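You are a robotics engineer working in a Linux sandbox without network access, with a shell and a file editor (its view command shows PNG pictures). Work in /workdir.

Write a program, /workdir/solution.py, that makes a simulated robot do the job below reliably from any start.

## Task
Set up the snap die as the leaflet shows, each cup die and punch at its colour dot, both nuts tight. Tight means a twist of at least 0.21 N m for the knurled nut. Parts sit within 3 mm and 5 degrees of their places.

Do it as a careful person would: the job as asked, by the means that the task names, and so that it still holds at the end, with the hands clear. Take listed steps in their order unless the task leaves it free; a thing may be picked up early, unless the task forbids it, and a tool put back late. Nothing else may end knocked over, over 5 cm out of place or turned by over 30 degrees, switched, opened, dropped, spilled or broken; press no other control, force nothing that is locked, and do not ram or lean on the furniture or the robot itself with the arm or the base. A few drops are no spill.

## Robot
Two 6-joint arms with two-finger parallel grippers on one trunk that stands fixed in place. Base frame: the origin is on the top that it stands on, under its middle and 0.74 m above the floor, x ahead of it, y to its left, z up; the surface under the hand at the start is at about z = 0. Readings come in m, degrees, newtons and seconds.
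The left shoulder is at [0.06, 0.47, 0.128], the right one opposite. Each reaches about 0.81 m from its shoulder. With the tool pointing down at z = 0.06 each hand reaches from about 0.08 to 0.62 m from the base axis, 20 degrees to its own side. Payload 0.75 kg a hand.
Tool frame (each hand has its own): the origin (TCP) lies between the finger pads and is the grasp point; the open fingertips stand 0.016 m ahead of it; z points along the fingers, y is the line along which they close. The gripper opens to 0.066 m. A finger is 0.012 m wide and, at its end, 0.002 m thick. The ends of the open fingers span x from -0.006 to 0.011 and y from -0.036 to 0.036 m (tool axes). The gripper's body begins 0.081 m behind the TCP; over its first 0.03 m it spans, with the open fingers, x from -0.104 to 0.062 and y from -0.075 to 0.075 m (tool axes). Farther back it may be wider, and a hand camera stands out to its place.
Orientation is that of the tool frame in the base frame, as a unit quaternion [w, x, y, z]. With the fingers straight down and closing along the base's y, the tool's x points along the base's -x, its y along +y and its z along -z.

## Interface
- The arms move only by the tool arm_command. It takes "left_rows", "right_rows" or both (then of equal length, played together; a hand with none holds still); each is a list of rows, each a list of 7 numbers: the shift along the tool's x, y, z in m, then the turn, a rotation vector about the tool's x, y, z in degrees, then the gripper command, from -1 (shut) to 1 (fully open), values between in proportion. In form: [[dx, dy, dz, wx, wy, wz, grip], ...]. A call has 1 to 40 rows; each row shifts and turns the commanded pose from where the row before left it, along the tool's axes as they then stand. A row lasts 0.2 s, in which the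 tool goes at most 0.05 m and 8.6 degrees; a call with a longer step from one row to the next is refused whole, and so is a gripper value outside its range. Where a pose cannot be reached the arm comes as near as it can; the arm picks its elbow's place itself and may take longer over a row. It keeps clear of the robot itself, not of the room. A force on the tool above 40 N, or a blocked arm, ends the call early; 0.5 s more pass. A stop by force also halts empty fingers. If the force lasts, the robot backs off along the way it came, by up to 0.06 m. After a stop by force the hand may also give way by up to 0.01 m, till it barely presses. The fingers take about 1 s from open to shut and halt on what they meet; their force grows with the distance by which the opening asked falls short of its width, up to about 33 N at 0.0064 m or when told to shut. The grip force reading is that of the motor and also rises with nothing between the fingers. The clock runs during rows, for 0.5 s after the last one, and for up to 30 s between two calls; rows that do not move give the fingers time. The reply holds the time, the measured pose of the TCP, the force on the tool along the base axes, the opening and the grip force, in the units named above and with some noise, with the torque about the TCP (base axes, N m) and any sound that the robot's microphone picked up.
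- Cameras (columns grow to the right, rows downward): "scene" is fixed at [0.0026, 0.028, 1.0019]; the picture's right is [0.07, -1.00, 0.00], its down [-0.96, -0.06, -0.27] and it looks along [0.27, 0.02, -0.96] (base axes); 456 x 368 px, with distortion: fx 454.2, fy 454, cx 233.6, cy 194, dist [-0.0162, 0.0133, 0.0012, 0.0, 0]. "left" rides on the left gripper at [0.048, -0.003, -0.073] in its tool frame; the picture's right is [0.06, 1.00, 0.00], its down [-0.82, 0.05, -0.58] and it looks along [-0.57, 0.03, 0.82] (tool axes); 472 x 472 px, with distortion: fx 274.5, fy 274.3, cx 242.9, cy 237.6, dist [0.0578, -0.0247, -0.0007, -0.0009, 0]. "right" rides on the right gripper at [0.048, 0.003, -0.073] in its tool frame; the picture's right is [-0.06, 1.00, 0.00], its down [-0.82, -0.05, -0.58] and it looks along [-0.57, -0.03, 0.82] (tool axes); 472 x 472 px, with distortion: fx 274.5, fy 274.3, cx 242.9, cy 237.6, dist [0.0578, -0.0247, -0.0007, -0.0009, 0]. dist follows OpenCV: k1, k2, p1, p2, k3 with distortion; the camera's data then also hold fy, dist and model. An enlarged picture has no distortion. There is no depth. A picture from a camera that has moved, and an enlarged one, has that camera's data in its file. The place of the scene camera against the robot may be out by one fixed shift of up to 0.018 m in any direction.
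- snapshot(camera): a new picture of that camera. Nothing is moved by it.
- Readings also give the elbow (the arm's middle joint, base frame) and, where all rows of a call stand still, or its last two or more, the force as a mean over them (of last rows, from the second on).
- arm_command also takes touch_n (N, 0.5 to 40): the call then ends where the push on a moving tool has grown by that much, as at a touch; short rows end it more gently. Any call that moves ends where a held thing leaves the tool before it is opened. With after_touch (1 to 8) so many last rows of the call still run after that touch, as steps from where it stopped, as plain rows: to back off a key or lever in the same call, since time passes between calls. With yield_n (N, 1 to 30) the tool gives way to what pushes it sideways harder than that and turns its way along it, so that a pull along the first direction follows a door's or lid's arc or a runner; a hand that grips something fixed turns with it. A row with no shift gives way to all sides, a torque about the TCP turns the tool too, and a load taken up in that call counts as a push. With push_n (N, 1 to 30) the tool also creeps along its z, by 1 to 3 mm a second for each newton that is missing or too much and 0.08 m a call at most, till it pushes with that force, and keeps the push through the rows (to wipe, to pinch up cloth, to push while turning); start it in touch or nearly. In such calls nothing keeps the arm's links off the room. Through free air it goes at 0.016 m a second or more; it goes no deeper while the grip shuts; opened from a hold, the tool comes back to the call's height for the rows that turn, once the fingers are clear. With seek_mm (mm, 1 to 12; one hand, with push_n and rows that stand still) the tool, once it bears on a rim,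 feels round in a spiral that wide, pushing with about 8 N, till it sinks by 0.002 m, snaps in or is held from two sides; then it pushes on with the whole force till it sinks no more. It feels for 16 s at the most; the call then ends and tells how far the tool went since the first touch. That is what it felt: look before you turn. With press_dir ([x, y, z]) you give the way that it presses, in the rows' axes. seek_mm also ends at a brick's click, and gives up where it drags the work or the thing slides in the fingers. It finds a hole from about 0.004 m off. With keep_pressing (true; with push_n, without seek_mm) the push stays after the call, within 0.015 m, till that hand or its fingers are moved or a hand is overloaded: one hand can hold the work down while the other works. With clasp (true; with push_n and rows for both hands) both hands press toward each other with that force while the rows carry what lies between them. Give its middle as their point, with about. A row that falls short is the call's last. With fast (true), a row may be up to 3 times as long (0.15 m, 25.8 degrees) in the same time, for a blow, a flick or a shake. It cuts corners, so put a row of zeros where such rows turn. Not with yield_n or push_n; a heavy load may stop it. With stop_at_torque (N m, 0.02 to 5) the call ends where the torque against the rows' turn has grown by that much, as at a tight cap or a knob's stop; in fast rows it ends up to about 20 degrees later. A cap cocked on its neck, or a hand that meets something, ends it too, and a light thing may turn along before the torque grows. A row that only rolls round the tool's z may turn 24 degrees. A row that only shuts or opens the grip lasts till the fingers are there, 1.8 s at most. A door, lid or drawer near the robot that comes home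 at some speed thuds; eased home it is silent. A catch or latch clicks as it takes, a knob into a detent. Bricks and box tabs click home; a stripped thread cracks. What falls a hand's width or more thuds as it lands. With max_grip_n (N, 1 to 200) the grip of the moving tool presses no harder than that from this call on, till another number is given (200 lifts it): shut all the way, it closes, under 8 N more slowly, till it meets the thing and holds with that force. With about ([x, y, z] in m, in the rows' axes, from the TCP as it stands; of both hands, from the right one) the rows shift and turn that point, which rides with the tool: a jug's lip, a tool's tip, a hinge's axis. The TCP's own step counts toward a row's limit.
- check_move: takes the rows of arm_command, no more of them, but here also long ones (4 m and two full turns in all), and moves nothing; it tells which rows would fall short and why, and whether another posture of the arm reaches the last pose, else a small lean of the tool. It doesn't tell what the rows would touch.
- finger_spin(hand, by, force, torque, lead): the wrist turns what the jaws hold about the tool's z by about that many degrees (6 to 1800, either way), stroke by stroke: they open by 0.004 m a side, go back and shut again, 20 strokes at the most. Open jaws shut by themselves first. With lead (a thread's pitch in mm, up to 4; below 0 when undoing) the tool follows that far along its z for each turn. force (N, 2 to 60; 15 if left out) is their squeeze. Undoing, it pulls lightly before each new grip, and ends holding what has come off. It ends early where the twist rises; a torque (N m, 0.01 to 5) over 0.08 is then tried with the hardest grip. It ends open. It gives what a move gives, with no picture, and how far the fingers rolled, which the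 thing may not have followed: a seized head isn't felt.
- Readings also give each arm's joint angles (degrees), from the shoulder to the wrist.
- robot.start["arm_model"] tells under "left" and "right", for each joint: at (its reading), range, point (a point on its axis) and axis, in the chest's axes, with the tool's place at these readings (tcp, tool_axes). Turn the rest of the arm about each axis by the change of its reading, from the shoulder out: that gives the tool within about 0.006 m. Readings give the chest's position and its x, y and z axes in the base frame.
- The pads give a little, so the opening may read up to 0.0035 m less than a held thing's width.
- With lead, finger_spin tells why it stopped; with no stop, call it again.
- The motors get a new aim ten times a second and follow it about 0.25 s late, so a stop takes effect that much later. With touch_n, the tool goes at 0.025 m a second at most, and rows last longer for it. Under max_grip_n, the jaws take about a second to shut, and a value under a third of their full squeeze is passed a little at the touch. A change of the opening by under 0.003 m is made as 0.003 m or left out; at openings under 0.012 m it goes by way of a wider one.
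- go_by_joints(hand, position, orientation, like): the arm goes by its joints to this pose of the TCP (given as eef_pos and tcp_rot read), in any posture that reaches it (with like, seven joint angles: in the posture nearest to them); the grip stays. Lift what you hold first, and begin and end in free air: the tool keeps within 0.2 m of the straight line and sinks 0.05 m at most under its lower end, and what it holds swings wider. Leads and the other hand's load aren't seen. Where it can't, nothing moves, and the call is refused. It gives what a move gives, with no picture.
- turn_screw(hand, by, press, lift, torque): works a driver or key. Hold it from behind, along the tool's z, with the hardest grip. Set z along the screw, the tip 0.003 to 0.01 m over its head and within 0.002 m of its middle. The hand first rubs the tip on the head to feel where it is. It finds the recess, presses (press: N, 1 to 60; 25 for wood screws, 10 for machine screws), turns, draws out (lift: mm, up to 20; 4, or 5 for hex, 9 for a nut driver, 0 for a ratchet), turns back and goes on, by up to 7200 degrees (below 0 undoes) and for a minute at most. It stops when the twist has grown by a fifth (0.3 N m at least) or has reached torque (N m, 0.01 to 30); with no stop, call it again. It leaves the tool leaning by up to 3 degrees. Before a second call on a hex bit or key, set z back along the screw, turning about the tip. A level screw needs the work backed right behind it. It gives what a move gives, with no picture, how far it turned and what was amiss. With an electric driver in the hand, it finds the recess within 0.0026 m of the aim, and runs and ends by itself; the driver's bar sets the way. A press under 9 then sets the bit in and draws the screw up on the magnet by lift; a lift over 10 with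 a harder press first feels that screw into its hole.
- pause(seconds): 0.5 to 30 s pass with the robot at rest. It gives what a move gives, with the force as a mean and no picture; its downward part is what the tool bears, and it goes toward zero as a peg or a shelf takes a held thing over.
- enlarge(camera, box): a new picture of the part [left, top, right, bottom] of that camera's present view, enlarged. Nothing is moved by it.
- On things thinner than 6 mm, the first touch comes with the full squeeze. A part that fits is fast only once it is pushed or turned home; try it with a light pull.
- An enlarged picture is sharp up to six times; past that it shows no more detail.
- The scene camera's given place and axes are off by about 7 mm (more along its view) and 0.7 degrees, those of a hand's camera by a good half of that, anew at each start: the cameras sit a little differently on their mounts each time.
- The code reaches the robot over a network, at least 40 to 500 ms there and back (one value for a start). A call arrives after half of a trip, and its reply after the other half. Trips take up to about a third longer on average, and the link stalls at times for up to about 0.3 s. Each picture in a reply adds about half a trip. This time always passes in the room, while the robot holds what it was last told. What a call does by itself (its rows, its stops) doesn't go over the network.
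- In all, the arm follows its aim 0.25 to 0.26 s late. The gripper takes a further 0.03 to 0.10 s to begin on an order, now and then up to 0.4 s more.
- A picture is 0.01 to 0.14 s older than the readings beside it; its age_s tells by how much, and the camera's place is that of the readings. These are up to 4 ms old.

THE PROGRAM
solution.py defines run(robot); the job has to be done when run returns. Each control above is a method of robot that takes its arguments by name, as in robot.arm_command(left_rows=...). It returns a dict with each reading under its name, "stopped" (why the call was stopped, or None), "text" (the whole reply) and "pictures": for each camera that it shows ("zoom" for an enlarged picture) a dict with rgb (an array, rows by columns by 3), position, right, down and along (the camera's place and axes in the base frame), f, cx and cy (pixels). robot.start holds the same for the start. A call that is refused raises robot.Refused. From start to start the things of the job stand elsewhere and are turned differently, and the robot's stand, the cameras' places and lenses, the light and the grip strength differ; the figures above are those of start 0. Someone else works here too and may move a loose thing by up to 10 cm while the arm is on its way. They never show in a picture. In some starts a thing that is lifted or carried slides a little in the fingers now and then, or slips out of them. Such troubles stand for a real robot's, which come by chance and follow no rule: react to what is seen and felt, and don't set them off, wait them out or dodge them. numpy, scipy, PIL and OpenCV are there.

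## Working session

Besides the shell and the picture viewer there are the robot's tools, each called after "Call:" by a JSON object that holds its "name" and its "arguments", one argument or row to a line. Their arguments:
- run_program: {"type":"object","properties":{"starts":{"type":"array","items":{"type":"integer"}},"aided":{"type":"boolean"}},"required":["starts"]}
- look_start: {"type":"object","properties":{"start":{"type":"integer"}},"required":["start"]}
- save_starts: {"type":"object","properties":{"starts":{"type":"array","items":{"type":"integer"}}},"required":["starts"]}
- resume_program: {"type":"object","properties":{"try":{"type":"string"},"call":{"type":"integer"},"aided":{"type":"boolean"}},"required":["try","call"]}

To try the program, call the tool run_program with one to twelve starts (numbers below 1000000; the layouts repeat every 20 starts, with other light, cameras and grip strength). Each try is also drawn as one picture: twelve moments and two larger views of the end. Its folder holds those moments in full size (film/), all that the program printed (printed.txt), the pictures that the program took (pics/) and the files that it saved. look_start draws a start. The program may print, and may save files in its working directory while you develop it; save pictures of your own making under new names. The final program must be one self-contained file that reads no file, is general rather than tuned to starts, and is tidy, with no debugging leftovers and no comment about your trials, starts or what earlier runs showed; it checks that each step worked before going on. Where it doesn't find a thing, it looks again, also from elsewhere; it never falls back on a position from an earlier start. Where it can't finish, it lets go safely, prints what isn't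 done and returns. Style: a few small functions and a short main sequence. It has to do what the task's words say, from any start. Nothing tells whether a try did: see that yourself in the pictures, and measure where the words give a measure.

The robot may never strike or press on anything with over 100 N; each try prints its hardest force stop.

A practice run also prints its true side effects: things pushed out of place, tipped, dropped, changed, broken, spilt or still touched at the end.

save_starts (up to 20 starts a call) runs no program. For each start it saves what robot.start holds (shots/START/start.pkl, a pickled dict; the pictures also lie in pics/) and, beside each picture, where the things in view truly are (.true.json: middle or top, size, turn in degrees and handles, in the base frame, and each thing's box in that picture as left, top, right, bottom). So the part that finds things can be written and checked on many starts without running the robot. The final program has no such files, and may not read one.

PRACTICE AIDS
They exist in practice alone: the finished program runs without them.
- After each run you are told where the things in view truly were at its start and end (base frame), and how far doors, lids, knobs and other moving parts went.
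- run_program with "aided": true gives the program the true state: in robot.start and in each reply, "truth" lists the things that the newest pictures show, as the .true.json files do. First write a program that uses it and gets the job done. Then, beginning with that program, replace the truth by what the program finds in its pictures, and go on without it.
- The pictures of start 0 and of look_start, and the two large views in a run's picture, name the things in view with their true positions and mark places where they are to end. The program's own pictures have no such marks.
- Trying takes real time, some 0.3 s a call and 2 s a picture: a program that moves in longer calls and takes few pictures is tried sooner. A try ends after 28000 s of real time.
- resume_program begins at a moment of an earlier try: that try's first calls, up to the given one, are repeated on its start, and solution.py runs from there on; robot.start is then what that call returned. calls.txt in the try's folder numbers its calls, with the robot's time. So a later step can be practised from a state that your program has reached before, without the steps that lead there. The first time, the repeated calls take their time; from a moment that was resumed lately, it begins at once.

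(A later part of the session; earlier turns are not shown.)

```bash
cd /workdir; cat src/h_job.py
```

```text
# ---------------------------------------------------------------- handling a part

# How far back, up and round from a hold the hand goes for a close look.
CLOSE_LOOKS = [(35, 45, 0), (35, 55, 50), (35, 55, -50), (35, 90, 0), (0, 45, 0), (0, 90, 40)]
NUT_GRIP_HEIGHT = 22
# Twists as the wrist reads them, with about 0.05 N m of its own friction: what will do, and what is aimed at.
TIGHT_ENOUGH, FULLY_TIGHT = .29, .36


def close_views(bench, arm, tool, jaws):
    """Views from behind and above the hold at tool, one after the other; first those neither flat nor from overhead."""
    lean = -np.degrees(np.arcsin(tool[2, 0]))
    bases = [tool] if -10 < lean < 20 else [tool @ turn(y=lean - np.clip(lean, 0, 15)), tool]
    for base, (back, up, swing) in product(bases, CLOSE_LOOKS):
        pose = moved(base, np.r_[back * base[:2, 0], up, 0, 0, 0])
        pose = shift(*tool[:3, 3]) @ turn(z=swing) @ shift(*-tool[:3, 3]) @ pose
        if arm.strain(pose) < np.inf and bench.clearance([shift(z=z) @ pose for z in (0, 25, 50)], jaws) > 6:
            bench.go(arm, pose, jaws)
            yield arm.view_of(arm.picture())


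def inspect(bench, arm, part, tool):
    """Takes a close look at the part; if it isn't there, sees whether it lies nearby."""
    views = []
    for view in close_views(bench, arm, tool, FULL_OPENING):
        views.append(bench.covered(view, part))
        kept = track(view, part, part.lookalikes(part.pose), 10)
        others = [other for other in sightings([view], part, part.middle(), 45) if bench.has_room(part, other.pose)]
        found = max([kept._replace(score=kept.score + .06)] + others, key=lambda sighting: sighting.score)
        note("inspect", found.score, kept.score, truth_error(bench, part, settled(view, part, found.pose))); shot(view, part, found.pose, "inspect")  #D
        if found.score > .55:
            part.pose = rolled_right(view, part, settled(view, part, found.pose))
            note("rolled", truth_error(bench, part, part.pose), quiet=True)  #D
            return
        if len(views) == 3 or len(views) == 2 and found.score < .25:
            break
    bench.mistakes.append((part.name, part.middle()))
    part.pose = None
    bench.find(views, .45)
    raise Trouble("it is not where it was")


def pick_up(bench, arm, part, hold):
    part.bad_holds.append(hold.tool)
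    bench.go(arm, shift(z=24) @ hold.tool, hold.jaws)
    view = bench.covered(arm.view_of(arm.picture()), part)
    found = track(view, part, [part.pose], 8)
    note("track", found.score, truth_error(bench, part, settled(view, part, found.pose))); shot(view, part, found.pose, "track")  #D
    if found.score > .45:
        part.pose = settled(view, part, found.pose)
    elif found.score < .2:
        raise Trouble("it is not under the hand")
    change = shift(*part.middle() - part.middle(hold.pose)) if part.body.round else part.pose @ inv(hold.pose)
    tool, pose = change @ hold.tool, change @ hold.pose
    if norm(gap(hold.tool, tool)) > 20:
        raise Trouble("it lies otherwise than it seemed")
    arm.reach(shift(z=14) @ tool, (3, 0, 12), 1.2)
    arm.line(shift(z=1) @ tool, 6, touch_n=12)
    note("grasp", gap(arm.pose(), tool))  #D
    if gap(arm.pose(), tool)[2] < -2:
        arm.sink(.5 - gap(arm.pose(), tool)[2], 10, 3)
        note("grasp", gap(arm.pose(), tool))  #D
    if gap(arm.pose(), tool)[2] < -3.5:
        raise Trouble("the fingers met something")
    grasp = inv(arm.pose()) @ pose
    centred = (inv(tool) @ pose @ shift(z=part.grip_level))[:3, :3], apply(grasp, (0, 0, part.grip_level)) * (1, 0, 1)
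    arm.set_jaws(0)
    if not arm.fits_jaws(part):
        arm.set_jaws(hold.jaws)
        raise Trouble("the grip missed")
    arm.held, part.pose, part.source, part.bad_holds, part.doubts = part, None, pose, [], 0
    arm.grasp = arm.first_grasp = pose_of(*centred) @ shift(z=-part.grip_level)
    arm.line(shift(z=30) @ arm.pose(), 10)
    note("lifted", arm.opening, amounts_of(arm.grasp)[:3])  #D
    arm.check_grip()


def measure_grasp(arm, view):
    """Sees how the held part sits between the fingers: as it was taken, slid down, or swung."""
    part, tool = arm.held, arm.pose()
    taken = tool @ arm.first_grasp
    pinch = pose_of(hand_pose((0, 0, 0), np.degrees(np.arctan2(-tool[0, 1], tool[1, 1])))[:3, :3],
                    apply(taken, (0, 0, part.grip_level)))
    was_down = -pinch[:3, :3].T @ taken[:3, :3] @ part.source[2, :3]
    slips = [(0, 0, slide, 0, 0, 0) for slide in range(-6, 17, 3)]
    slips += [(*slide * was_down, 0, 0, 0) for slide in range(-9, 22, 3) if was_down[2] < .9]
    slips += [(0, 0, slide, 0, swing, 0) for swing, slide in product((-24, -16, -8, 8, 16, 24), (-5, 0, 5))
              if part.body.round or abs(swing) < 10]
    doubt, fits = np.array((1, .3, 1.2, .5, 1.2, .5) if part.body.round else (1.5, .3, 2, part.width / 15, 3, .7)), []
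    for slip in slips:
        start, swung = pinch @ motion(slip) @ inv(pinch) @ taken, slip[4] != 0
        fit = fit_edges([view], part.solids, start, doubt * np.where(swung, (2, 1, 1, 1, 3, 1), 1), (5, 3, 2, 2), pinch)
        overlap = match_paint(view, part, fit.pose, 0).overlap if part.body.round else 1
        fits.append(fit._replace(merit=fit.merit * (overlap + .1) ** 2 * (.8 if swung else .9 if any(slip) else 1)))
    fit = max(fits, key=lambda fit: fit.merit)
    note("inhand", fit.share, fit.merit, amounts_of(inv(pinch) @ fit.pose @ inv(taken) @ pinch)); shot(view, part, fit.pose, "inhand")  #D
    keep_case(arm, view)  #D
    if fit.share > .3:
        arm.grasp = inv(tool) @ fit.pose


def held_at(arm, attitude, place):
    """The tool's pose that has the held part at this place, in this attitude."""
    return pose_of(attitude[:3, :3], place) @ inv(arm.grasp)


def foot_level(arm):
    return arm.held.bottom(arm.pose() @ arm.grasp)


def line_up(bench, arm, attitude, place):
    """Brings the held part over a place on the die, by sight."""
    def goal(up=0, back=0):
        return bench.base @ held_at(arm, attitude, place + (-back, 0, up))

    if arm.held.kind == "punch plate":
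        arm.travel(goal(20, 55))
        bench.take_bearings(arm, arm.view_of(arm.picture()))
    arm.travel(goal(12))
    for _ in range(4):
        view = arm.view_of(arm.picture())
        measure_grasp(arm, view)
        bench.take_bearings(arm, view)
        error = gap(arm.pose() @ arm.grasp, goal() @ arm.grasp)
        note("lineup", error, truth_held(bench, arm))  #D
        if norm(error * (1, 1, .25, .5, .5, .7)) < 1.1:
            break
        if error[2] > 4 or norm(error[3:]) > 4:
            arm.approach(goal(10))
        arm.reach(goal(), arm.grasp[:3, 3])
        arm.check_grip()


def lower(arm, level, force):
    """Moves straight down till the held part's foot is at the level or touches something."""
    arm.sink(foot_level(arm) - level, force)
    note("lower", arm.reply["stopped"] is not None, (arm.pose() @ arm.grasp)[:3, 3], np.array(arm.reply[arm.side + "_wrist_force"]))  #D
    arm.check_grip()


def let_go(arm):
    part = arm.held
    part.pose, arm.held = arm.pose() @ arm.grasp, None
    arm.set_jaws(part.width + RELEASE_SPARE)
    arm.line(shift(z=30) @ arm.pose(), 15)


def insert(bench, arm, attitude, seat):
    """Lowers the held part onto its seat; tells whether it went on. Where it meets a rim it looks and tries again,
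    later a little to one side."""
    part = arm.held
    for x, y in [(0, 0)] * 3 + [(1, 0), (-1, 0), (0, 1), (0, -1), (1.3, 1.3), (-1.3, -1.3), (-1.3, 1.3), (1.3, -1.3)]:
        line_up(bench, arm, attitude, np.array([seat[0] + x, seat[1] + y, part.entry_level + 5]))
        lower(arm, bench.base[2, 3] + part.release_level, 8)
        if part.caught_level - 2 < foot_level(arm) < part.entry_level - 4:
            lower(arm, bench.base[2, 3] + part.release_level, 10)
        if foot_level(arm) <= part.caught_level:
            return True
    return False


def set_down(arm, goal):
    arm.travel(shift(z=25) @ goal @ inv(arm.grasp))
    measure_grasp(arm, arm.view_of(arm.picture()))
    arm.reach(shift(z=7) @ goal @ inv(arm.grasp), within=1)
    lower(arm, arm.held.bottom(goal) - 4, 6)
    let_go(arm)


def push_free(bench, part):
    """Pushes a part that the fingers can't get round to a better place."""
    things = bench.things(part)
    pushes = filter(None, (push_from(bench.arms, part, way, things) for way in ways_out(part, things)[:12]))
    for arm, start, end in islice(pushes, 1):
        note("push", arm.side, start[:3, 3], start[2, :3], end[:3, 3] - start[:3, 3])  #D
        bench.go(arm, shift(z=30) @ start, 0)
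        arm.reach(shift(z=20) @ start, FINGERTIPS, 1.2)
        if arm.line(start, 6, touch_n=15):
            arm.line(end, 6, touch_n=20)
            part.pose = shift(*gap(start, arm.pose())[:2] / 2) @ part.pose
        note("pushed", gap(start, arm.pose()), np.array(arm.reply[arm.side + "_wrist_force"]), truth_error(bench, part, part.pose))  #D
        arm.line(shift(*gap(end, start)[:2] / 5, 30) @ arm.pose(), 15)


def sits_at(part, pose, place, across, up):
    """Whether the part at pose is that near to its place, either way round, and no higher than by up."""
    ends = np.outer((1, -1), (0, 0, 6) if part.body.round else (0, .7 * part.body.half[1], 0)) + part.body.middle
    seen, meant = apply(pose, ends), apply(place, ends)
    errors = [seen - meant] + [seen - meant[::-1]] * (part.kind not in ("cup die", "punch", "nut"))
    return any(norm(error[:, :2], axis=1).max() < across and -up - 3 < error[:, 2].min() <= error[:, 2].max() < up
               for error in errors)


def is_seated(bench, arm, part, seat):
    """Looks whether the part sits at its seat, all the way down. If not, its pose is what was seen of it."""
    above = pose_of(arm.pose()[:3, :3], apply(bench.base, seat + (0, 0, part.grip_level + 12)))
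    # A spring's coils make its height hard to see, and polished brass may be lost in the glare.
    leeway, votes = (8 if part.kind == "spring" else 3) + part.doubts, .5 * (part.kind == "nut")
    part.pose = None
    for view in islice(close_views(bench, arm, above, arm.jaws), 4):
        bench.take_bearings(arm, copy.deepcopy(view))
        bench.covered(view, part)
        place = bench.base @ shift(*seat)
        fit = max((fit_edges([view], part.solids, shift(z=up) @ place, (.4, .4, 3, .7, .7, .7)) for up in (0, 4, 8, 14)),
                  key=lambda fit: fit.merit - .2 * norm(fit.pose[:3, 3] - place[:3, 3]))
        found = rate([view], part, fit)
        note("seated", fit.share, found.score, gap(place, fit.pose), truth_error(bench, part, place)); shot(view, part, fit.pose, "seated")  #D
        if found.score + fit.share > .8:
            part.pose, votes = fit.pose, votes + (1 if sits_at(part, fit.pose, place, 2.5, leeway) else -1)
        elif part.kind == "cup die":
            found = cocked(view, part, place @ shift(z=part.entry_level - part.seat_level))
            if found.score > .6 and slant(found.pose) > 10:
                part.pose, votes = found.pose, votes - 1
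        if not -1.5 < votes < 1:
            break
    part.doubts += votes <= 0
    return votes > 0


def grip_nut(arm, nut, over, wrist, aside=0):
    """Turns the open hand to this wrist angle and takes a fresh grip on the nut. The jaws centre the hand on it,
    which corrects over, the pose above its post."""
    arm.set_jaws(nut.width + PICK_SPARE)
    arm.roll(wrist - arm.angles[5], 23.9)
    goal = over @ turn(z=arm.angles[5] - arm.angles_for(over)[5]) @ shift(x=-aside)
    arm.reach(goal, within=1.1, in_height=2)
    arm.relax()
    arm.set_jaws(0)
    note("  grip", gap(arm.pose(), goal)[:3], arm.opening, arm.reply[arm.side + "_gripper_force"], arm.twist, nut_truth(arm))  #D
    if not arm.fits_jaws(nut):
        raise Trouble("the grip missed it on its post")
    over[:2, 3] += .6 * goal[:2, 1] * apply(inv(goal), arm.pose()[:3, 3])[1]


def runs_freely(arm, nut, over, way):
    """Gives the nut one long stroke, down (1) or up (-1); tells whether the twist stayed low all the way."""
    grip_nut(arm, nut, over, -150 * way)
    free = arm.roll(300 * way, 8, stop_at_torque=.12)
    note("stroke", arm.angles[5] * way + 150, free, gap(arm.pose(), over)[:3], arm.opening, arm.twist, nut_truth(arm))  #D
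    if not arm.fits_jaws(nut) or norm(gap(arm.pose(), over)[:2]) > 6:
        raise Trouble("the fingers rolled off it")
    return free


def twist_nut(arm, nut, over, wrist):
    """Twists the nut a few degrees at a time; returns the highest twist."""
    grip_nut(arm, nut, over, wrist, aside=2)
    twists = [0]
    while len(twists) < 14 and max(twists) < FULLY_TIGHT and not TIGHT_ENOUGH < max(twists) > twists[-1] + .06:
        arm.roll(3, 8)
        twists.append(arm.twist)
    note("twist", np.array(twists) * 100, gap(arm.pose(), over)[:3], nut_truth(arm))  #D
    return max(twists)


@contextmanager
def hand_over(bench, nut, seat):
    """Has an open hand round the nut on its post, and clear of it afterwards; gives the arm and that pose."""
    def pose_for(arm):
        pose = bench.base @ hand_pose(np.add(seat, (0, 0, NUT_GRIP_HEIGHT)), 0)
        return pose @ turn(z=-arm.angles_for(pose)[5])

    arm = min(bench.arms, key=lambda arm: arm.strain(pose_for(arm)))
    bench.go(arm, shift(z=25) @ pose_for(arm), nut.width + PICK_SPARE)
    bench.take_bearings(arm, arm.view_of(arm.picture()))
    arm.reach(pose_for(arm), within=1.1, in_height=2)
    try:
        yield arm, pose_for(arm)
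    finally:
        arm.set_jaws(nut.width + PICK_SPARE)
        arm.line(shift(z=30) @ arm.pose(), 15)


def tighten(bench, nut, seat):
    """Runs the nut down and twists it till it is fully tight, or tight enough in two grips; returns the arm."""
    proofs = 0
    with hand_over(bench, nut, seat) as (arm, over):
        for count in range(15):
            if proofs or not runs_freely(arm, nut, over, 1):
                twist = twist_nut(arm, nut, over, (-60, 20)[count % 2])
                proofs += (twist > TIGHT_ENOUGH) + (twist >= FULLY_TIGHT)
            if proofs >= 2:
                return arm
    raise Trouble("it did not get tight")


def unscrew(bench, nut, seat):
    """Breaks the nut loose and runs it off its thread; tells whether it is seen to have risen."""
    with hand_over(bench, nut, seat) as (arm, over):
        grip_nut(arm, nut, over, 40, aside=2)
        arm.roll(-45, 3)
        note("eased", gap(arm.pose(), over)[:3], arm.opening, arm.twist, nut_truth(arm))  #D
        if not all(runs_freely(arm, nut, over, -1) for _ in range(10)):
            raise Trouble("it did not come loose")
    nut.doubts = 0
    risen = not is_seated(bench, arm, nut, seat) and nut.pose is not None
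    nut.pose = bench.base @ shift(*seat) @ shift(z=7 * risen)
    return risen


def carry(bench, part, move, seat=None):
    """Makes the move; returns the arm if that has put the part on its seat."""
    arm = move.arm
    if not arm:
        push_free(bench, part)
        raise Trouble("the fingers could not get at it")
    note("move", arm.side, move.to_seat, move.cost, move.pick.tool[:3, 3], move.pick.tool[2, :3], move.place.tool[:3, 3], move.place.tool[2, :3])  #D
    goal = pose_of((move.place.tool @ inv(move.pick.tool) @ move.pick.pose)[:3, :3], move.place.pose[:3, 3])
    pick_up(bench, arm, part, move.pick)
    if not move.to_seat:
        return set_down(arm, goal)
    if not insert(bench, arm, inv(bench.base) @ goal, seat):
        raise Trouble("it did not go in")
    let_go(arm)
    return arm


def look_before(bench, part, move):
    """Inspects the part with the arm that is to make the move; returns that arm."""
    arm = move.arm or bench.arms[int(part.middle()[1] < 0)]
    inspect(bench, arm, part, move.pick.tool if move.arm else hand_pose(part.middle() + (0, 0, 20), -60 * arm.sign))
    return arm


def put_on(bench, part, seat):
    """Looks at the part and does the next thing that it needs; tells whether it sits right now."""
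    place = bench.base @ shift(*seat)
    arm = look_before(bench, part, plan(bench.arms, part, place, bench.things(part)))
    if not sits_at(part, part.pose, place, 3.5, 12 if part.kind == "nut" else 2.5):
        arm = carry(bench, part, plan(bench.arms, part, place, bench.things(part)), seat)
    if arm and part.kind == "nut":
        arm = tighten(bench, part, seat)
    if arm and not is_seated(bench, arm, part, seat):
        raise Trouble("it does not sit right")
    return arm is not None


def take_off(bench, part, _):
    """Looks at the part and, if it is on the die, puts it aside; tells whether it is off."""
    look_before(bench, part, plan_aside(bench.arms, part, bench.things(part)))
    if BOLSTER[0].distance(part.middle() * (1, 1, 0) + (0, 0, BOLSTER_TOP)) < 10:
        carry(bench, part, plan_aside(bench.arms, part, bench.things(part)))
    return True


def free_hands(bench, place):
    """After a trouble: puts what a hand still holds back where it came from, and notes where a part was lost.
    One that was lost right over its place is first looked for there."""
    for arm, tries in product(bench.arms, range(4)):
        part = arm.held
        if part and not arm.fits_jaws(part):
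            part.last_place, arm.held = arm.pose()[:3, 3], None
            part.pose = place if norm(gap(arm.pose(), place)[:2]) < 20 else None
        elif part and tries < 3:
            with suppress(Trouble):
                set_down(arm, part.source)
        elif part:
            arm.sink(foot_level(arm), 12)
            let_go(arm)


def persist(step, bench, part, seat):
    """Repeats the step till it tells that it is done, finding the part again where a trouble has lost it."""
    for _ in range(15):
        if part.pose is None:
            bench.search(part)
        try:
            part.last_place = part.middle()
            note("==", step.__name__, part.name, part.last_place)  #D
            if step(bench, part, seat):
                return
        except Trouble as trouble:
            print(f"{part.name}: {trouble}")
            note("TROUBLE", trouble)  #D
            free_hands(bench, bench.base @ shift(*seat))
            if sum(arm.knocks for arm in bench.arms) > 3:
                break
    raise Trouble(f"the {part.name} could not be moved as needed")


def stages(bench):
    """The leaflet's steps in their order, each a part with its seat: those under the plate, then the rest."""
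    def steps(kind, x, ys=None):
        parts = sorted((part for part in bench.loose if part.kind == kind),
                       key=lambda part: 0 if part.pose is None else -part.pose[1, 3])
        return [(part, np.array([x, y, part.seat_level], float))
                for part, y in zip(parts, ys or [bench.dots[part.colour] for part in parts])]

    return (steps("cup die", DIE_X) + steps("edge guide", PIN_X, [0]) + steps("spring", DIE_X, POST_YS),
            steps("punch plate", DIE_X, [0]) + steps("punch", DIE_X) + steps("nut", DIE_X, POST_YS))


def build(bench, steps):
    """Fits the parts in order, looks the die over and puts back those that have come out."""
    for _ in range(3):
        for part, seat in steps:
            if part.kind == DEV.get("stop"): raise Trouble("dev stop")  #D
            if part not in bench.fitted:
                persist(put_on, bench, part, seat)
                bench.loose.remove(part)
                bench.fitted[part] = seat
        bench.check_die()
        if all(part in bench.fitted for part, _ in steps):
            return
    raise Trouble("a part does not stay in its place")


def strip(bench, steps):
    """Takes these parts off the die again, the last one first."""
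    for part, seat in steps[::-1]:
        part.pose = bench.base @ shift(*bench.fitted.pop(part))
        bench.loose.append(part)
        if part.kind == "nut":
            persist(unscrew, bench, part, seat)
        persist(take_off, bench, part, seat)


def set_up(bench, under, over):
    """Builds the die. If a part under the plate has been jolted out meanwhile, what lies over it comes off again."""
    for again in (True, True, False):
        build(bench, under)
        build(bench, over)
        if not (bench.loose and again):
            return
        strip(bench, over)


def run(robot):
    try: return run_(watch(robot))  #D
    except Exception: note("CRASH", traceback.format_exc()); print("CRASH", traceback.format_exc()[-300:]); return  #D
    finally: finish()  #D
def run_(robot):  #D
    bench = Bench(robot)
    DEV["bench"] = bench  #D
    try:
        if "state" in DEV: return go_on(robot)  #D
        bench.survey()
        set_up(bench, *stages(bench))
    except Trouble as trouble:
        print(f"Stopped: {trouble}.")
    for arm in bench.arms:
        bench.park(arm)
    print(f"Not in place: {', '.join(part.name for part in bench.loose)}." if bench.loose else "The snap die is set up.")
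```

```bash
cd /workdir; sed -n 350,470p runs/043_start2015/log.txt | cut -c1-220
```

```text
302/787 inhand 0.47 9.84 [2.4 -0.1 -1.7 -0.2 -3.3 -0.0]
302/787 die 0.64 44.87 [-7.5 0.7 -0.3 -0.0 -0.0 -0.9]
302/787 lineup [-0.7 -1.2 -0.6 -0.5 0.0 -0.6] E(-7.2 3.9 -1.7) t0:3
302/787   reach [-0.7 -1.2 -0.6 -0.5 0.0 -0.6] [0.0 0.2 -0.0 0.3 -0.3 -0.2]
303/790   reach [-1.0 1.3 -1.2 0.2 0.4 0.3] [-0.0 0.3 -0.0 0.4 -0.4 -0.5]
304/793   reach [0.7 0.2 -0.1 -0.1 -0.2 -0.1] [0.0 0.4 -0.1 0.3 -0.4 -0.4]
305/793 inhand 0.51 13.94 [1.2 0.1 -1.3 -0.6 3.1 0.0]
305/793 die 0.61 39.62 [-7.6 1.0 -0.5 0.0 -0.0 -1.1]
305/793 lineup [0.6 3.9 -0.2 6.3 0.4 -0.3] E(-6.7 2.9 -2.5) t6:3
306/797   reach [0.6 0.8 -11.3 -0.2 0.1 -0.2] [0.0 0.6 -0.3 0.2 -0.3 -0.2]
307/800   reach [1.0 0.4 1.8 0.2 -0.3 -0.2] [0.0 0.5 -0.3 0.1 -0.4 -0.1]
308/802   reach [-0.8 -0.7 -0.6 -0.3 0.3 0.3] [0.0 0.5 -0.4 0.2 -0.1 -0.2]
309/805   reach [-0.7 0.6 1.3 0.2 0.1 -0.1] [0.0 0.5 -0.4 0.2 -0.2 -0.2]
311/807 inhand 0.50 12.99 [1.3 0.0 -1.1 -0.6 3.0 -0.0]
311/807 die 0.65 43.47 [-7.5 1.5 -0.2 -0.0 -0.0 -0.5]
311/807 lineup [-0.1 0.4 0.5 0.2 0.1 0.5] E(-7.1 4.2 -0.7) t0:3
312/811 lower False [-15.3 36.7 60.5] [1.2 2.5 3.0]
316/816 die 0.58 97.76 [-5.3 0.7 0.7 -0.0 -0.0 -0.2]
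316/816 seated 0.67 0.79 [-0.2 0.0 -0.2 0.3 -0.4 -0.0] E(-4.3 1.7 -0.3) t0:0
316/816 == put_on nut [-51.9 -147.8 18.1]
318/823 ways [50.6 88.8 98.2] [-11.4 16.8 31.5] [24.6 48.8 71.3] [-17.0 17.2 41.8]
318/823 inspect 1.04 0.98 E(8.2 -0.2 0.2) t0:0
318/823 rolled E(8.2 -0.2 0.2) t0:0
318/823 move right True 0.70 [-43.7 -145.4 30.4] [-0.3 -0.0 -1.0] [-13.2 85.5 118.8] [-0.3 0.0 -1.0]
320/828 ways [45.1 83.0 95.6] [44.9 82.9 95.5]
320/828 track 0.96 E(5.5 -1.1 0.3) t0:0
320/828   reach [-2.5 -1.7 -10.4 -0.1 0.2 0.1] [-0.1 0.8 -0.5 0.0 -0.1 -0.1]
321/832   reach [-0.1 1.3 1.2 0.1 -0.0 -0.0] [-0.0 0.8 -0.5 0.0 -0.1 0.0]
322/834   reach [-0.9 -0.3 -0.3 0.1 0.2 -0.0] [-0.1 0.7 -0.4 0.2 -0.1 -0.1]
323/836 grasp [0.7 -1.3 -2.5 0.2 -0.1 0.1]
324/837 grasp [0.2 -1.5 -0.1 0.3 -0.1 0.3]
326/840 lifted 27.70 [6.7 0.0 20.2]
328/845 inhand 0.78 26.38 [0.3 -0.1 -0.9 0.0 0.0 -0.0]
328/845 die 0.58 33.67 [-11.8 0.2 0.0 0.0 0.0 0.1]
328/845 lineup [-5.8 -1.8 -12.4 0.1 -0.1 0.3] E(-11.1 2.0 -0.6) t0:1
328/845   reach [-5.8 -1.8 -12.4 0.1 -0.1 0.3] [-0.2 0.4 -0.0 0.2 -0.2 -0.3]
329/849   reach [-0.2 1.0 1.5 0.1 -0.1 -0.4] [-0.1 0.5 -0.3 0.1 -0.1 0.0]
330/852   reach [-0.1 0.5 -0.6 0.2 0.4 0.1] [-0.2 0.5 -0.2 0.3 -0.2 -0.1]
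331/852 inhand 0.77 25.44 [0.4 -0.1 -1.0 0.0 0.0 -0.0]
331/852 die 0.64 34.29 [-12.0 -0.3 0.2 0.0 0.0 -0.3]
331/852 lineup [0.1 0.1 -0.5 0.2 0.3 -0.2] E(-9.9 1.7 -1.3) t0:1
332/855 lower True [-18.4 85.4 98.0] [0.1 -1.0 -7.4]
337/868 die 0.33 9.10 [-13.6 -0.2 -0.7 0.0 -0.0 0.2]
337/868   reach [2.6 0.8 -25.2 -0.1 0.3 0.2] [0.1 1.0 -0.3 -0.1 -0.3 -0.1]
338/872   reach [1.5 0.5 -16.5 1.1 1.1 -0.2] [0.3 1.0 -0.1 -0.4 -0.5 0.3]
339/874   reach [1.3 0.5 -16.7 1.2 0.9 -0.3] [0.3 1.0 0.1 -0.4 -0.5 0.5]
340/877   >> stopped in row 9 (left hand): the force on the tool passed its limit at 42 N (the readings are from after the stop); the commanded pose is now the measured one stopped in row 9 (left hand): the force on the 
340/877 TROUBLE the arm was stopped on its way
340/877 == put_on nut [-18.5 85.5 107.5]
342/882 ways [38.3 77.2 90.1] [-7.2 21.6 34.2] [16.1 42.6 65.6] [-12.8 20.2 33.5]
342/882 inspect 0.96 0.90 E(0.8 -1.5 -0.9) t1:0
342/882 rolled E(0.8 -1.5 -0.9) t1:0
342/882 move left True 0.09 [-6.7 82.3 118.6] [-0.1 0.0 -1.0] [-19.2 83.4 117.6] [-0.1 0.0 -1.0]
344/886 ways [43.2 80.9 88.0] [43.2 80.9 88.0]
344/886 track 0.88 E(0.3 -0.5 0.0) t0:0
344/886   reach [-0.8 1.3 -10.2 0.4 -0.1 0.1] [-0.0 0.9 -0.0 0.0 -0.1 -0.1]
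345/890   reach [0.4 0.5 -0.3 0.2 -0.2 -0.1] [-0.0 0.9 -0.1 0.2 -0.1 -0.1]
346/891 grasp [-1.3 -0.3 -0.2 -0.0 -0.2 0.0]
348/895   >> stopped in row 4 (left hand): the held thing left the tool; the commanded pose is now the measured one stopped in row 4 (left hand): the held thing left the tool; the commanded pose is now the measured one
348/895 lifted 0.00 [4.5 0.0 20.3]
348/895 TROUBLE it slipped out of the fingers
348/895 == put_on nut [-19.7 84.8 101.7]
350/902 ways [35.9 74.3 76.1] [-1.2 28.6 29.5] [11.7 39.2 54.9] [-11.7 21.1 28.7]
350/902 inspect 0.82 0.76 E(0.9 -4.7 -6.7) t0:0
350/902 rolled E(0.9 -4.7 -6.7) t0:0
350/902 move left True 0.46 [-6.8 78.9 112.7] [-0.1 0.0 -1.0] [-19.7 83.4 117.6] [-0.1 0.0 -1.0]
352/908 ways [39.2 76.7 84.4] [39.2 76.7 84.4]
352/908 track 0.84 E(0.0 -0.9 -0.2) t1:0
352/908   reach [-0.8 2.9 -3.1 0.1 0.1 0.1] [-0.1 1.0 -0.5 0.2 0.4 -0.1]
353/912   reach [-0.5 1.2 -0.5 -0.0 0.2 0.1] [-0.0 0.9 -0.2 0.1 0.3 -0.1]
354/914   reach [0.2 -0.6 0.4 -0.2 -0.2 -0.2] [-0.0 0.9 -0.2 0.1 0.2 -0.0]
355/916 grasp [0.7 -0.3 -1.8 -0.0 -0.1 0.0]
357/919 lifted 27.70 [3.9 0.0 21.9]
359/922 inhand 0.77 25.49 [0.5 0.0 -0.9 -0.1 -0.5 0.0]
359/922 die 0.30 -1.24 [-8.0 -0.1 1.0 0.0 -0.0 0.5]
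359/922 lineup [1.1 0.1 -12.6 0.1 0.1 0.1] E(-0.8 -0.3 0.7) t0:0
359/922   reach [1.1 0.1 -12.6 0.1 0.1 0.1] [0.2 0.7 0.0 -0.1 -0.1 0.1]
360/926   reach [0.4 -0.9 0.6 0.3 0.2 -0.1] [0.2 1.0 -0.5 -0.1 0.4 0.1]
361/928   reach [1.0 0.0 3.1 -0.3 -0.3 0.1] [0.2 0.8 -0.5 0.0 0.4 0.1]
362/931   reach [0.1 -0.7 -2.8 0.2 0.0 -0.1] [0.2 0.9 -0.5 0.0 0.3 0.1]
364/934 inhand 0.72 21.76 [0.7 0.0 -1.1 -0.1 -0.3 0.0]
364/934 die 0.32 8.51 [-7.5 -0.3 0.5 0.0 -0.0 0.4]
364/934 lineup [-0.3 0.2 -1.7 -0.2 0.2 -0.1] E(-0.4 0.6 0.9) t0:0
365/936 lower True [-19.6 84.6 105.5] [-2.9 2.3 -1.2]
367/940 inhand 0.70 21.53 [0.5 -0.0 -1.1 -0.0 0.4 -0.0]
367/940 die 0.31 5.44 [-7.9 -0.1 0.4 0.0 0.0 0.5]
367/940 lineup [-0.1 0.1 -13.2 -0.6 0.1 -0.2] E(-0.6 -0.4 0.4) t1:2
367/940   reach [-0.1 0.1 -13.2 -0.6 0.1 -0.2] [0.2 1.0 -0.5 -0.1 0.4 0.3]
368/943   reach [0.3 0.7 -1.1 0.2 0.0 -0.0] [0.2 1.0 -0.5 0.0 0.4 0.3]
369/946   reach [1.0 -0.8 0.6 0.1 -0.1 -0.0] [0.2 1.0 -0.5 0.1 0.5 0.3]
370/949   reach [-0.4 0.2 0.6 -0.1 -0.2 0.1] [0.2 0.9 -0.4 0.1 0.4 0.2]
371/949 inhand 0.71 21.47 [0.5 0.0 -1.1 -0.1 0.3 -0.0]
371/949 die 0.32 10.94 [-7.7 -0.4 0.4 0.0 -0.0 0.3]
371/949 lineup [-0.4 0.2 0.7 0.0 -0.1 0.1] E(-0.2 -0.4 0.5) t0:2
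372/951 lower True [-19.6 85.4 105.6] [-0.5 2.1 -0.4]
374/954 inhand 0.71 21.95 [0.5 -0.0 -1.1 -0.0 0.4 -0.0]
374/954 die 0.31 4.19 [-7.8 -0.3 0.7 0.0 0.0 0.5]
374/954 lineup [0.0 -0.0 -13.8 -0.1 0.1 0.1] E(-0.7 -0.2 -0.1) t0:2
374/954   reach [0.0 -0.0 -13.8 -0.1 0.1 0.1] [0.2 1.0 -0.2 -0.0 0.2 0.2]
375/958   reach [-0.1 0.3 -0.3 -0.0 0.0 0.1] [0.2 0.9 -0.1 -0.0 0.1 0.2]
376/958 inhand 0.68 20.14 [0.5 0.0 -1.1 -0.1 0.3 -0.0]
376/958 die 0.33 16.66 [-7.5 -0.4 0.3 0.0 -0.0 0.3]
376/958 lineup [-0.2 0.3 -0.3 0.0 0.0 0.1] E(-0.5 -0.5 0.5) t0:2
377/961 lower True [-20.2 85.2 106.2] [-2.5 3.3 -2.2]
379/964 inhand 0.74 23.26 [0.1 -0.0 -0.7 -0.2 1.5 -0.0]
379/964 die 0.31 7.53 [-7.7 -0.3 0.8 0.0 -0.0 0.4]
379/964 lineup [0.2 0.3 -13.1 -1.2 0.3 0.1] E(-0.9 -0.6 0.2) t1:4
379/964   reach [0.2 0.3 -13.1 -1.2 0.3 0.1] [0.3 1.0 -0.1 -0.1 0.1 0.2]
380/968   reach [0.4 0.2 1.2 0.3 -0.2 -0.2] [0.2 1.0 -0.3 0.1 0.3 0.2]
381/968 inhand 0.71 21.34 [0.3 0.0 -1.0 -0.1 1.2 -0.0]
381/968 die 0.34 21.29 [-7.5 -0.6 0.4 0.0 -0.0 0.3]
381/968 lineup [0.4 0.0 0.9 0.7 -0.3 -0.2] E(-0.0 -1.2 0.3) t1:2
382/971 lower True [-19.0 86.2 105.4] [-2.1 3.8 -2.6]
384/974 inhand 0.72 21.92 [-0.1 -0.0 -0.7 -0.2 1.8 -0.0]
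384/974 die 0.31 5.36 [-7.9 -0.2 0.8 0.0 -0.0 0.6]
384/974 lineup [0.5 -0.4 -11.4 -0.8 0.1 -0.0] E(-0.2 -0.9 -0.4) t1:4
384/974   reach [0.5 -0.4 -11.4 -0.8 0.1 -0.0] [0.3 1.0 -0.4 0.0 0.3 0.3]
385/978   reach [0.9 1.1 0.8 0.0 0.1 -0.1] [0.3 1.0 -0.5 -0.0 0.5 0.4]
386/980   reach [0.3 -0.6 -0.1 0.1 -0.2 -0.2] [0.3 1.0 -0.5 0.1 0.5 0.5]
387/980 inhand 0.68 19.52 [-0.2 -0.0 -0.6 -0.2 1.4 -0.0]
387/980 die 0.32 11.00 [-7.8 -0.4 0.8 0.0 -0.0 0.5]
```

```bash
cd /workdir; ls runs/043_start2015 | grep -E '^s03[2-9]' | head -40; sed -n 330,345p runs/043_start2015/calls.txt | cut -c1-260; cat src/e_arm.py
```

```text
s0320_track.jpg
s0328_die.jpg
s0328_inhand.jpg
s0331_die.jpg
s0331_inhand.jpg
s0337_die.jpg
s0342_inspect.jpg
s0344_track.jpg
s0350_inspect.jpg
s0352_track.jpg
s0359_die.jpg
s0359_inhand.jpg
s0364_die.jpg
s0364_inhand.jpg
s0367_die.jpg
s0367_inhand.jpg
s0371_die.jpg
s0371_inhand.jpg
s0374_die.jpg
s0374_inhand.jpg
s0376_die.jpg
s0376_inhand.jpg
s0379_die.jpg
s0379_inhand.jpg
s0381_die.jpg
s0381_inhand.jpg
s0384_die.jpg
s0384_inhand.jpg
s0387_die.jpg
s0387_inhand.jpg
s0391_die.jpg
s0391_inhand.jpg
s0393_die.jpg
s0393_inhand.jpg
s0396_die.jpg
s0396_inhand.jpg
s0398_die.jpg
s0398_inhand.jpg
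330 851.8 s arm_command
331 852.1 s snapshot
332 855.0 s arm_command
333 856.2 s arm_command
334 857.7 s arm_command
335 863.3 s arm_command
336 868.0 s arm_command
337 868.4 s snapshot
338 871.7 s arm_command
339 874.3 s arm_command
340 877.1 s arm_command
341 881.5 s arm_command
342 881.9 s snapshot
343 886.2 s arm_command
344 886.6 s snapshot
345 889.5 s arm_command
# ---------------------------------------------------------------- the arm

FULL_OPENING, CRUISING_HEIGHT, FINGERTIPS = 66, 126, np.array([3.3, 0, 16])
ARM_FROM_TRUNK, HAND_FROM_TRUNK = 110, 42

# Friction keeps each joint behind its command by its play; the shoulder's play and sag grow with the reach.
PLAY, SHOULDER_PLAY, SHOULDER_SAG = np.array([.13, .45, .45, .15, .28, .15]), .0017, -.003
LEAST_REVERSAL = np.array([.03, .08, .06, .08, .08, .1])
# For exact work each joint backs off by this much and creeps in again, always from the same side.
BACK_OFF = np.array([.35, .8, .6, -.5, -.7, .6])
# A joint that comes to rest off its goal has its command trimmed. What exceeds this is an error of the aim.
LARGEST_TRIM = np.array([.3, 1, .5, .4, .5, .5])


class Trouble(Exception):
    """A step has not worked out."""


def hand_points(opening):
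    """Points on the fingers and the hand's body in the tool frame, and the room that each should keep."""
    points = []
    for z in (16, 10, 3, -5, -15, -27, -40, -55, -70):
        back = min(16 - z, 68)
        xs = np.linspace(min(-3, -1.5 - .34 * back), max(9, 8.1 + .22 * back), 3 if z > -20 else 5)
        points += product(xs, np.outer((1, -1), opening / 2 + np.array([.05 * back, 2.4 + .4 * back])).ravel(), [z])
    points += product(np.linspace(-25, 25, 6), np.linspace(-76, 76, 16), [-81])
    points += product((-25, 0, 25), np.linspace(-76, 76, 13), [-108])
    points += product((42, 53, 64), (-12, 0, 12), (-74, -96))
    points += product((-104, -82, -60), (-25, 0, 25), (-105, -150))
    points += product((-40, 40), (-40, 0, 40), (-140, -180, -220))
    points = np.array(points)
    return points, np.clip((10 - points[:, 2]) * .08, 0, 7)


OPEN_HAND = hand_points(FULL_OPENING)[0]


def camera_pose(picture):
    axes = np.array([picture[name] for name in ("right", "down", "along")]).T
    return pose_of(Rotation.from_matrix(axes).as_matrix(), 1000 * np.array(picture["position"]))


class Arm:
    """One arm with its hand and camera. Poses given to it and by it are true ones, in the world frame;
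    its readings and its aim, the pose last commanded, are in the base frame."""

    def __init__(self, robot, side):
        self.robot, self.side, self.sign = robot, side, 1 if side == "left" else -1
        self.shoulder = 1000 * np.add(robot.start["arm_model"][side]["point"][1], robot.start["chest position"])
        self.calibration = Calibration(self.shoulder)
        self.take_in(robot.start)
        self.ways, self.trim, self.knocks = np.zeros(6), np.zeros(6), 0
        self.aim = self.reading_at(self.angles + self.lead(self.angles) / 2)
        self.mount, self.white = inv(self.reading) @ camera_pose(robot.start["pictures"][side]), 1
        self.jaws, self.held, self.grasp, self.first_grasp = FULL_OPENING, None, None, None

    def take_in(self, reply):
        axes = Rotation.from_quat(np.roll(reply[f"{self.side}_tcp_rot"], -1)).as_matrix()
        self.reading = pose_of(axes, 1000 * np.array(reply[f"{self.side}_eef_pos"]))
        self.angles = joints_for(self.shoulder, self.reading)
        self.opening, self.twist = 1000 * reply[f"{self.side}_grip_width"], reply[f"{self.side}_ft_torque"][2]
        self.reply = reply  #D

    def pose(self):
        return self.calibration.true_pose(self.reading)

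    def angles_for(self, pose):
        return joints_for(self.shoulder, self.calibration.reading_for(pose))

    def reading_at(self, angles):
        return links_for(self.shoulder, angles)[-1]

    def strain(self, pose):
        """How awkward the pose is for this arm: 0 when easy, infinite when out of reach."""
        reading = self.calibration.rough_reading(pose)
        angles, wrist = joints_for(self.shoulder, reading), apply(reading, (0, 0, -HAND))
        from_trunk = min(norm(np.linspace(self.shoulder[:2], wrist[:2], 16), axis=1).min() - ARM_FROM_TRUNK,
                         norm(apply(reading, OPEN_HAND)[:, :2], axis=1).min() - HAND_FROM_TRUNK)
        spare = np.r_[np.minimum(angles - JOINT_LOW, JOINT_HIGH - angles), from_trunk]
        return np.inf if spare.min() < 0 else (ramp(spare, np.array([20, 12, 35, 50, 12, 30, 30]), 0) ** 2).sum()

    def send(self, steps, **options):
        """Plays the steps and keeps track of the aim; tells whether they ran to their end."""
        grip = 2 * self.jaws / FULL_OPENING - 1
        for some in (steps[first:first + 40] for first in range(0, len(steps), 40)):
            rows = [[*map(float, np.r_[step[:3] / 1000, step[3:], grip])] for step in some]
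            try:
                reply = self.robot.arm_command(**{f"{self.side}_rows": rows}, **options)
            except self.robot.Refused as refusal:
                raise Trouble(f"a move was refused ({refusal})") from refusal
            self.take_in(reply)
            self.knocks += bool(re.search("blocked|passed its limit", str(reply["stopped"])))
            *starts, self.aim = accumulate(map(motion, some), np.matmul, initial=self.aim)
            if reply["stopped"] or "out of reach" in reply["text"]:
                touch = re.search(r"row (\d+).*row's line", str(reply["stopped"]))
                row = min(int(touch[1]), len(some)) - 1 if touch else None
                self.aim = self.reading if row is None else nearest_on(starts[row], some[row], self.reading)
                self.ways = np.zeros(6)
                return False
        return True

    def lead(self, angles):
        """How far each joint's command has to run ahead of it."""
        shoulder = np.eye(6)[1] * norm((self.reading_at(angles)[:3, 3] - self.shoulder)[:2])
        return self.trim + SHOULDER_SAG * shoulder + self.ways * (PLAY + SHOULDER_PLAY * shoulder)

    def follow(self, *legs, **options):
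        """Follows the legs, each a list of joint angles. Where a joint reverses, its command leaps the play."""
        last, furthest, commands = self.angles, self.angles, []
        for leg in legs:
            for index, angles in enumerate(leg):
                ways = np.where(abs(angles - furthest) > LEAST_REVERSAL, np.sign(angles - furthest), self.ways)
                furthest = np.where((angles - furthest) * ways > 0, angles, furthest)
                leap, self.ways = index == 0 and (ways != self.ways).any(), ways
                commands += [place + self.lead(place) for place in [last] * int(leap) + [angles]]
                last = angles
        aims = [self.aim]
        for command in commands:
            aims += between(aims[-1], self.reading_at(command), 48, 8.3)
        return self.send([amounts_of(inv(a) @ b) for a, b in zip(aims, aims[1:])], **options)

    def leg(self, start, end, stride=25):
        """The joint angles along the straight line between two sets of them."""
        return [joints_for(self.shoulder, reading)
                for reading in between(self.reading_at(start), self.reading_at(end), stride, 7)]

    def line(self, goal, stride=25, **options):
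        return self.follow(self.leg(self.angles, self.angles_for(goal), stride), **options)

    def sink(self, depth, force, stride=5):
        """Goes straight down till it touches. The shoulder never backs up, for its friction would feel like a touch."""
        leg = np.array(self.leg(self.angles, self.angles_for(shift(z=-depth) @ self.pose()), stride))
        leg[:, 1] = np.maximum.accumulate(np.maximum(leg[:, 1], self.angles[1] + 1.1 * LEAST_REVERSAL[1]))
        self.follow(leg, touch_n=force)

    def approach(self, goal, *legs, learning=.5):
        """Goes along the legs and creeps up to the goal, in free air; learns from where the joints come to rest."""
        end = self.angles_for(goal)
        creep = np.linspace(end - BACK_OFF, end, 7)
        if not self.follow(*legs, self.leg(legs[-1][-1] if legs else self.angles, creep[0]), creep[1:]):
            self.check_grip()
            raise Trouble("the arm was stopped on its way")
        trim = self.trim + learning * (end - self.angles) / max(1, abs(end - self.angles).max() / 2)
        self.trim = np.clip(trim, -LARGEST_TRIM, LARGEST_TRIM)
        self.aim = self.reading_at(end + self.trim) @ inv(self.reading_at(end + trim)) @ self.aim

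    def reach(self, goal, point=(0, 0, 0), within=.8, in_height=3):
        """Brings the tool, and above all this point of it, to the goal."""
        for learning in (.6, .5, .4, .3):
            error = gap(self.pose() @ shift(*point), goal @ shift(*point))
            note("  reach", error, self.trim, quiet=True)  #D
            if norm(error * (1, 1, within / in_height, .5, .5, .7)) < within:
                break
            self.approach(goal, learning=learning)

    def relax(self):
        """Puts each joint's command in the middle of its play, so that the arm presses on nothing and stays put."""
        self.ways = np.zeros(6)
        self.follow([self.angles])

    def lowest(self, pose):
        points = np.vstack([OPEN_HAND, apply(self.grasp, self.held.points)]) if self.held else OPEN_HAND
        return apply(pose, points)[:, 2].min()

    def raised(self, pose):
        """The pose moved straight up toward the cruising height, as far as the arm reaches."""
        for rise in np.arange(CRUISING_HEIGHT - self.lowest(pose), 0, -8):
            if self.strain(shift(z=rise) @ pose) < np.inf:
                return shift(z=rise) @ pose
        return pose

    def travel(self, goal, jaws=None):
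        """Rises, sets the jaws, goes over everything by the joints and comes down to the goal."""
        if jaws not in (None, self.jaws):
            if self.lowest(self.pose()) < CRUISING_HEIGHT - 10:
                self.line(self.raised(self.pose()), 35)
            self.jaws = jaws
        first, last = (self.angles_for(self.raised(pose)) for pose in (self.pose(), goal))
        over = np.linspace(first, last, 30)
        for angles in over:
            reading = self.reading_at(angles)
            missing = max(0, CRUISING_HEIGHT - self.lowest(self.calibration.true_pose(reading)))
            angles[1] -= np.degrees(missing / norm((reading[:3, 3] - self.shoulder)[:2]))
        poses = [self.reading_at(angles) for angles in over]
        legs = [amounts_of(inv(a) @ b) for a, b in zip(poses, poses[1:])]
        marks = np.cumsum([0] + [max(norm(leg[:3]) / (30 if self.held else 40), norm(leg[3:]) / 7.5, 1e-6) for leg in legs])
        stops = np.linspace(0, marks[-1], int(marks[-1]) + 2)[1:]
        self.approach(goal, self.leg(self.angles, over[0], 30),
                      np.array([np.interp(stops, marks, column) for column in over.T]).T, learning=.8)

    def roll(self, angle, stride, **options):
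        """Turns the wrist's last joint alone."""
        count, self.ways[5] = int(abs(angle) / stride) + 1, np.sign(angle)
        return self.send([np.r_[np.zeros(5), angle / count]] * count, **options)

    def set_jaws(self, opening):
        self.jaws = opening
        self.send([np.zeros(6)])

    def fits_jaws(self, part):
        return part.width - 5 < self.opening < part.width + 6

    def check_grip(self):
        if self.held and not self.fits_jaws(self.held):
            raise Trouble("it slipped out of the fingers")

    def picture(self):
        picture = self.robot.snapshot(camera=self.side)["pictures"][self.side]
        return dict(picture, reading=self.reading, opening=self.opening)

    def view_of(self, picture):
        tool = self.calibration.true_pose(picture["reading"])
        view = View(picture, tool @ self.mount, self.white)
        view.mask_fingers(tool, picture["opening"])
        return view
```

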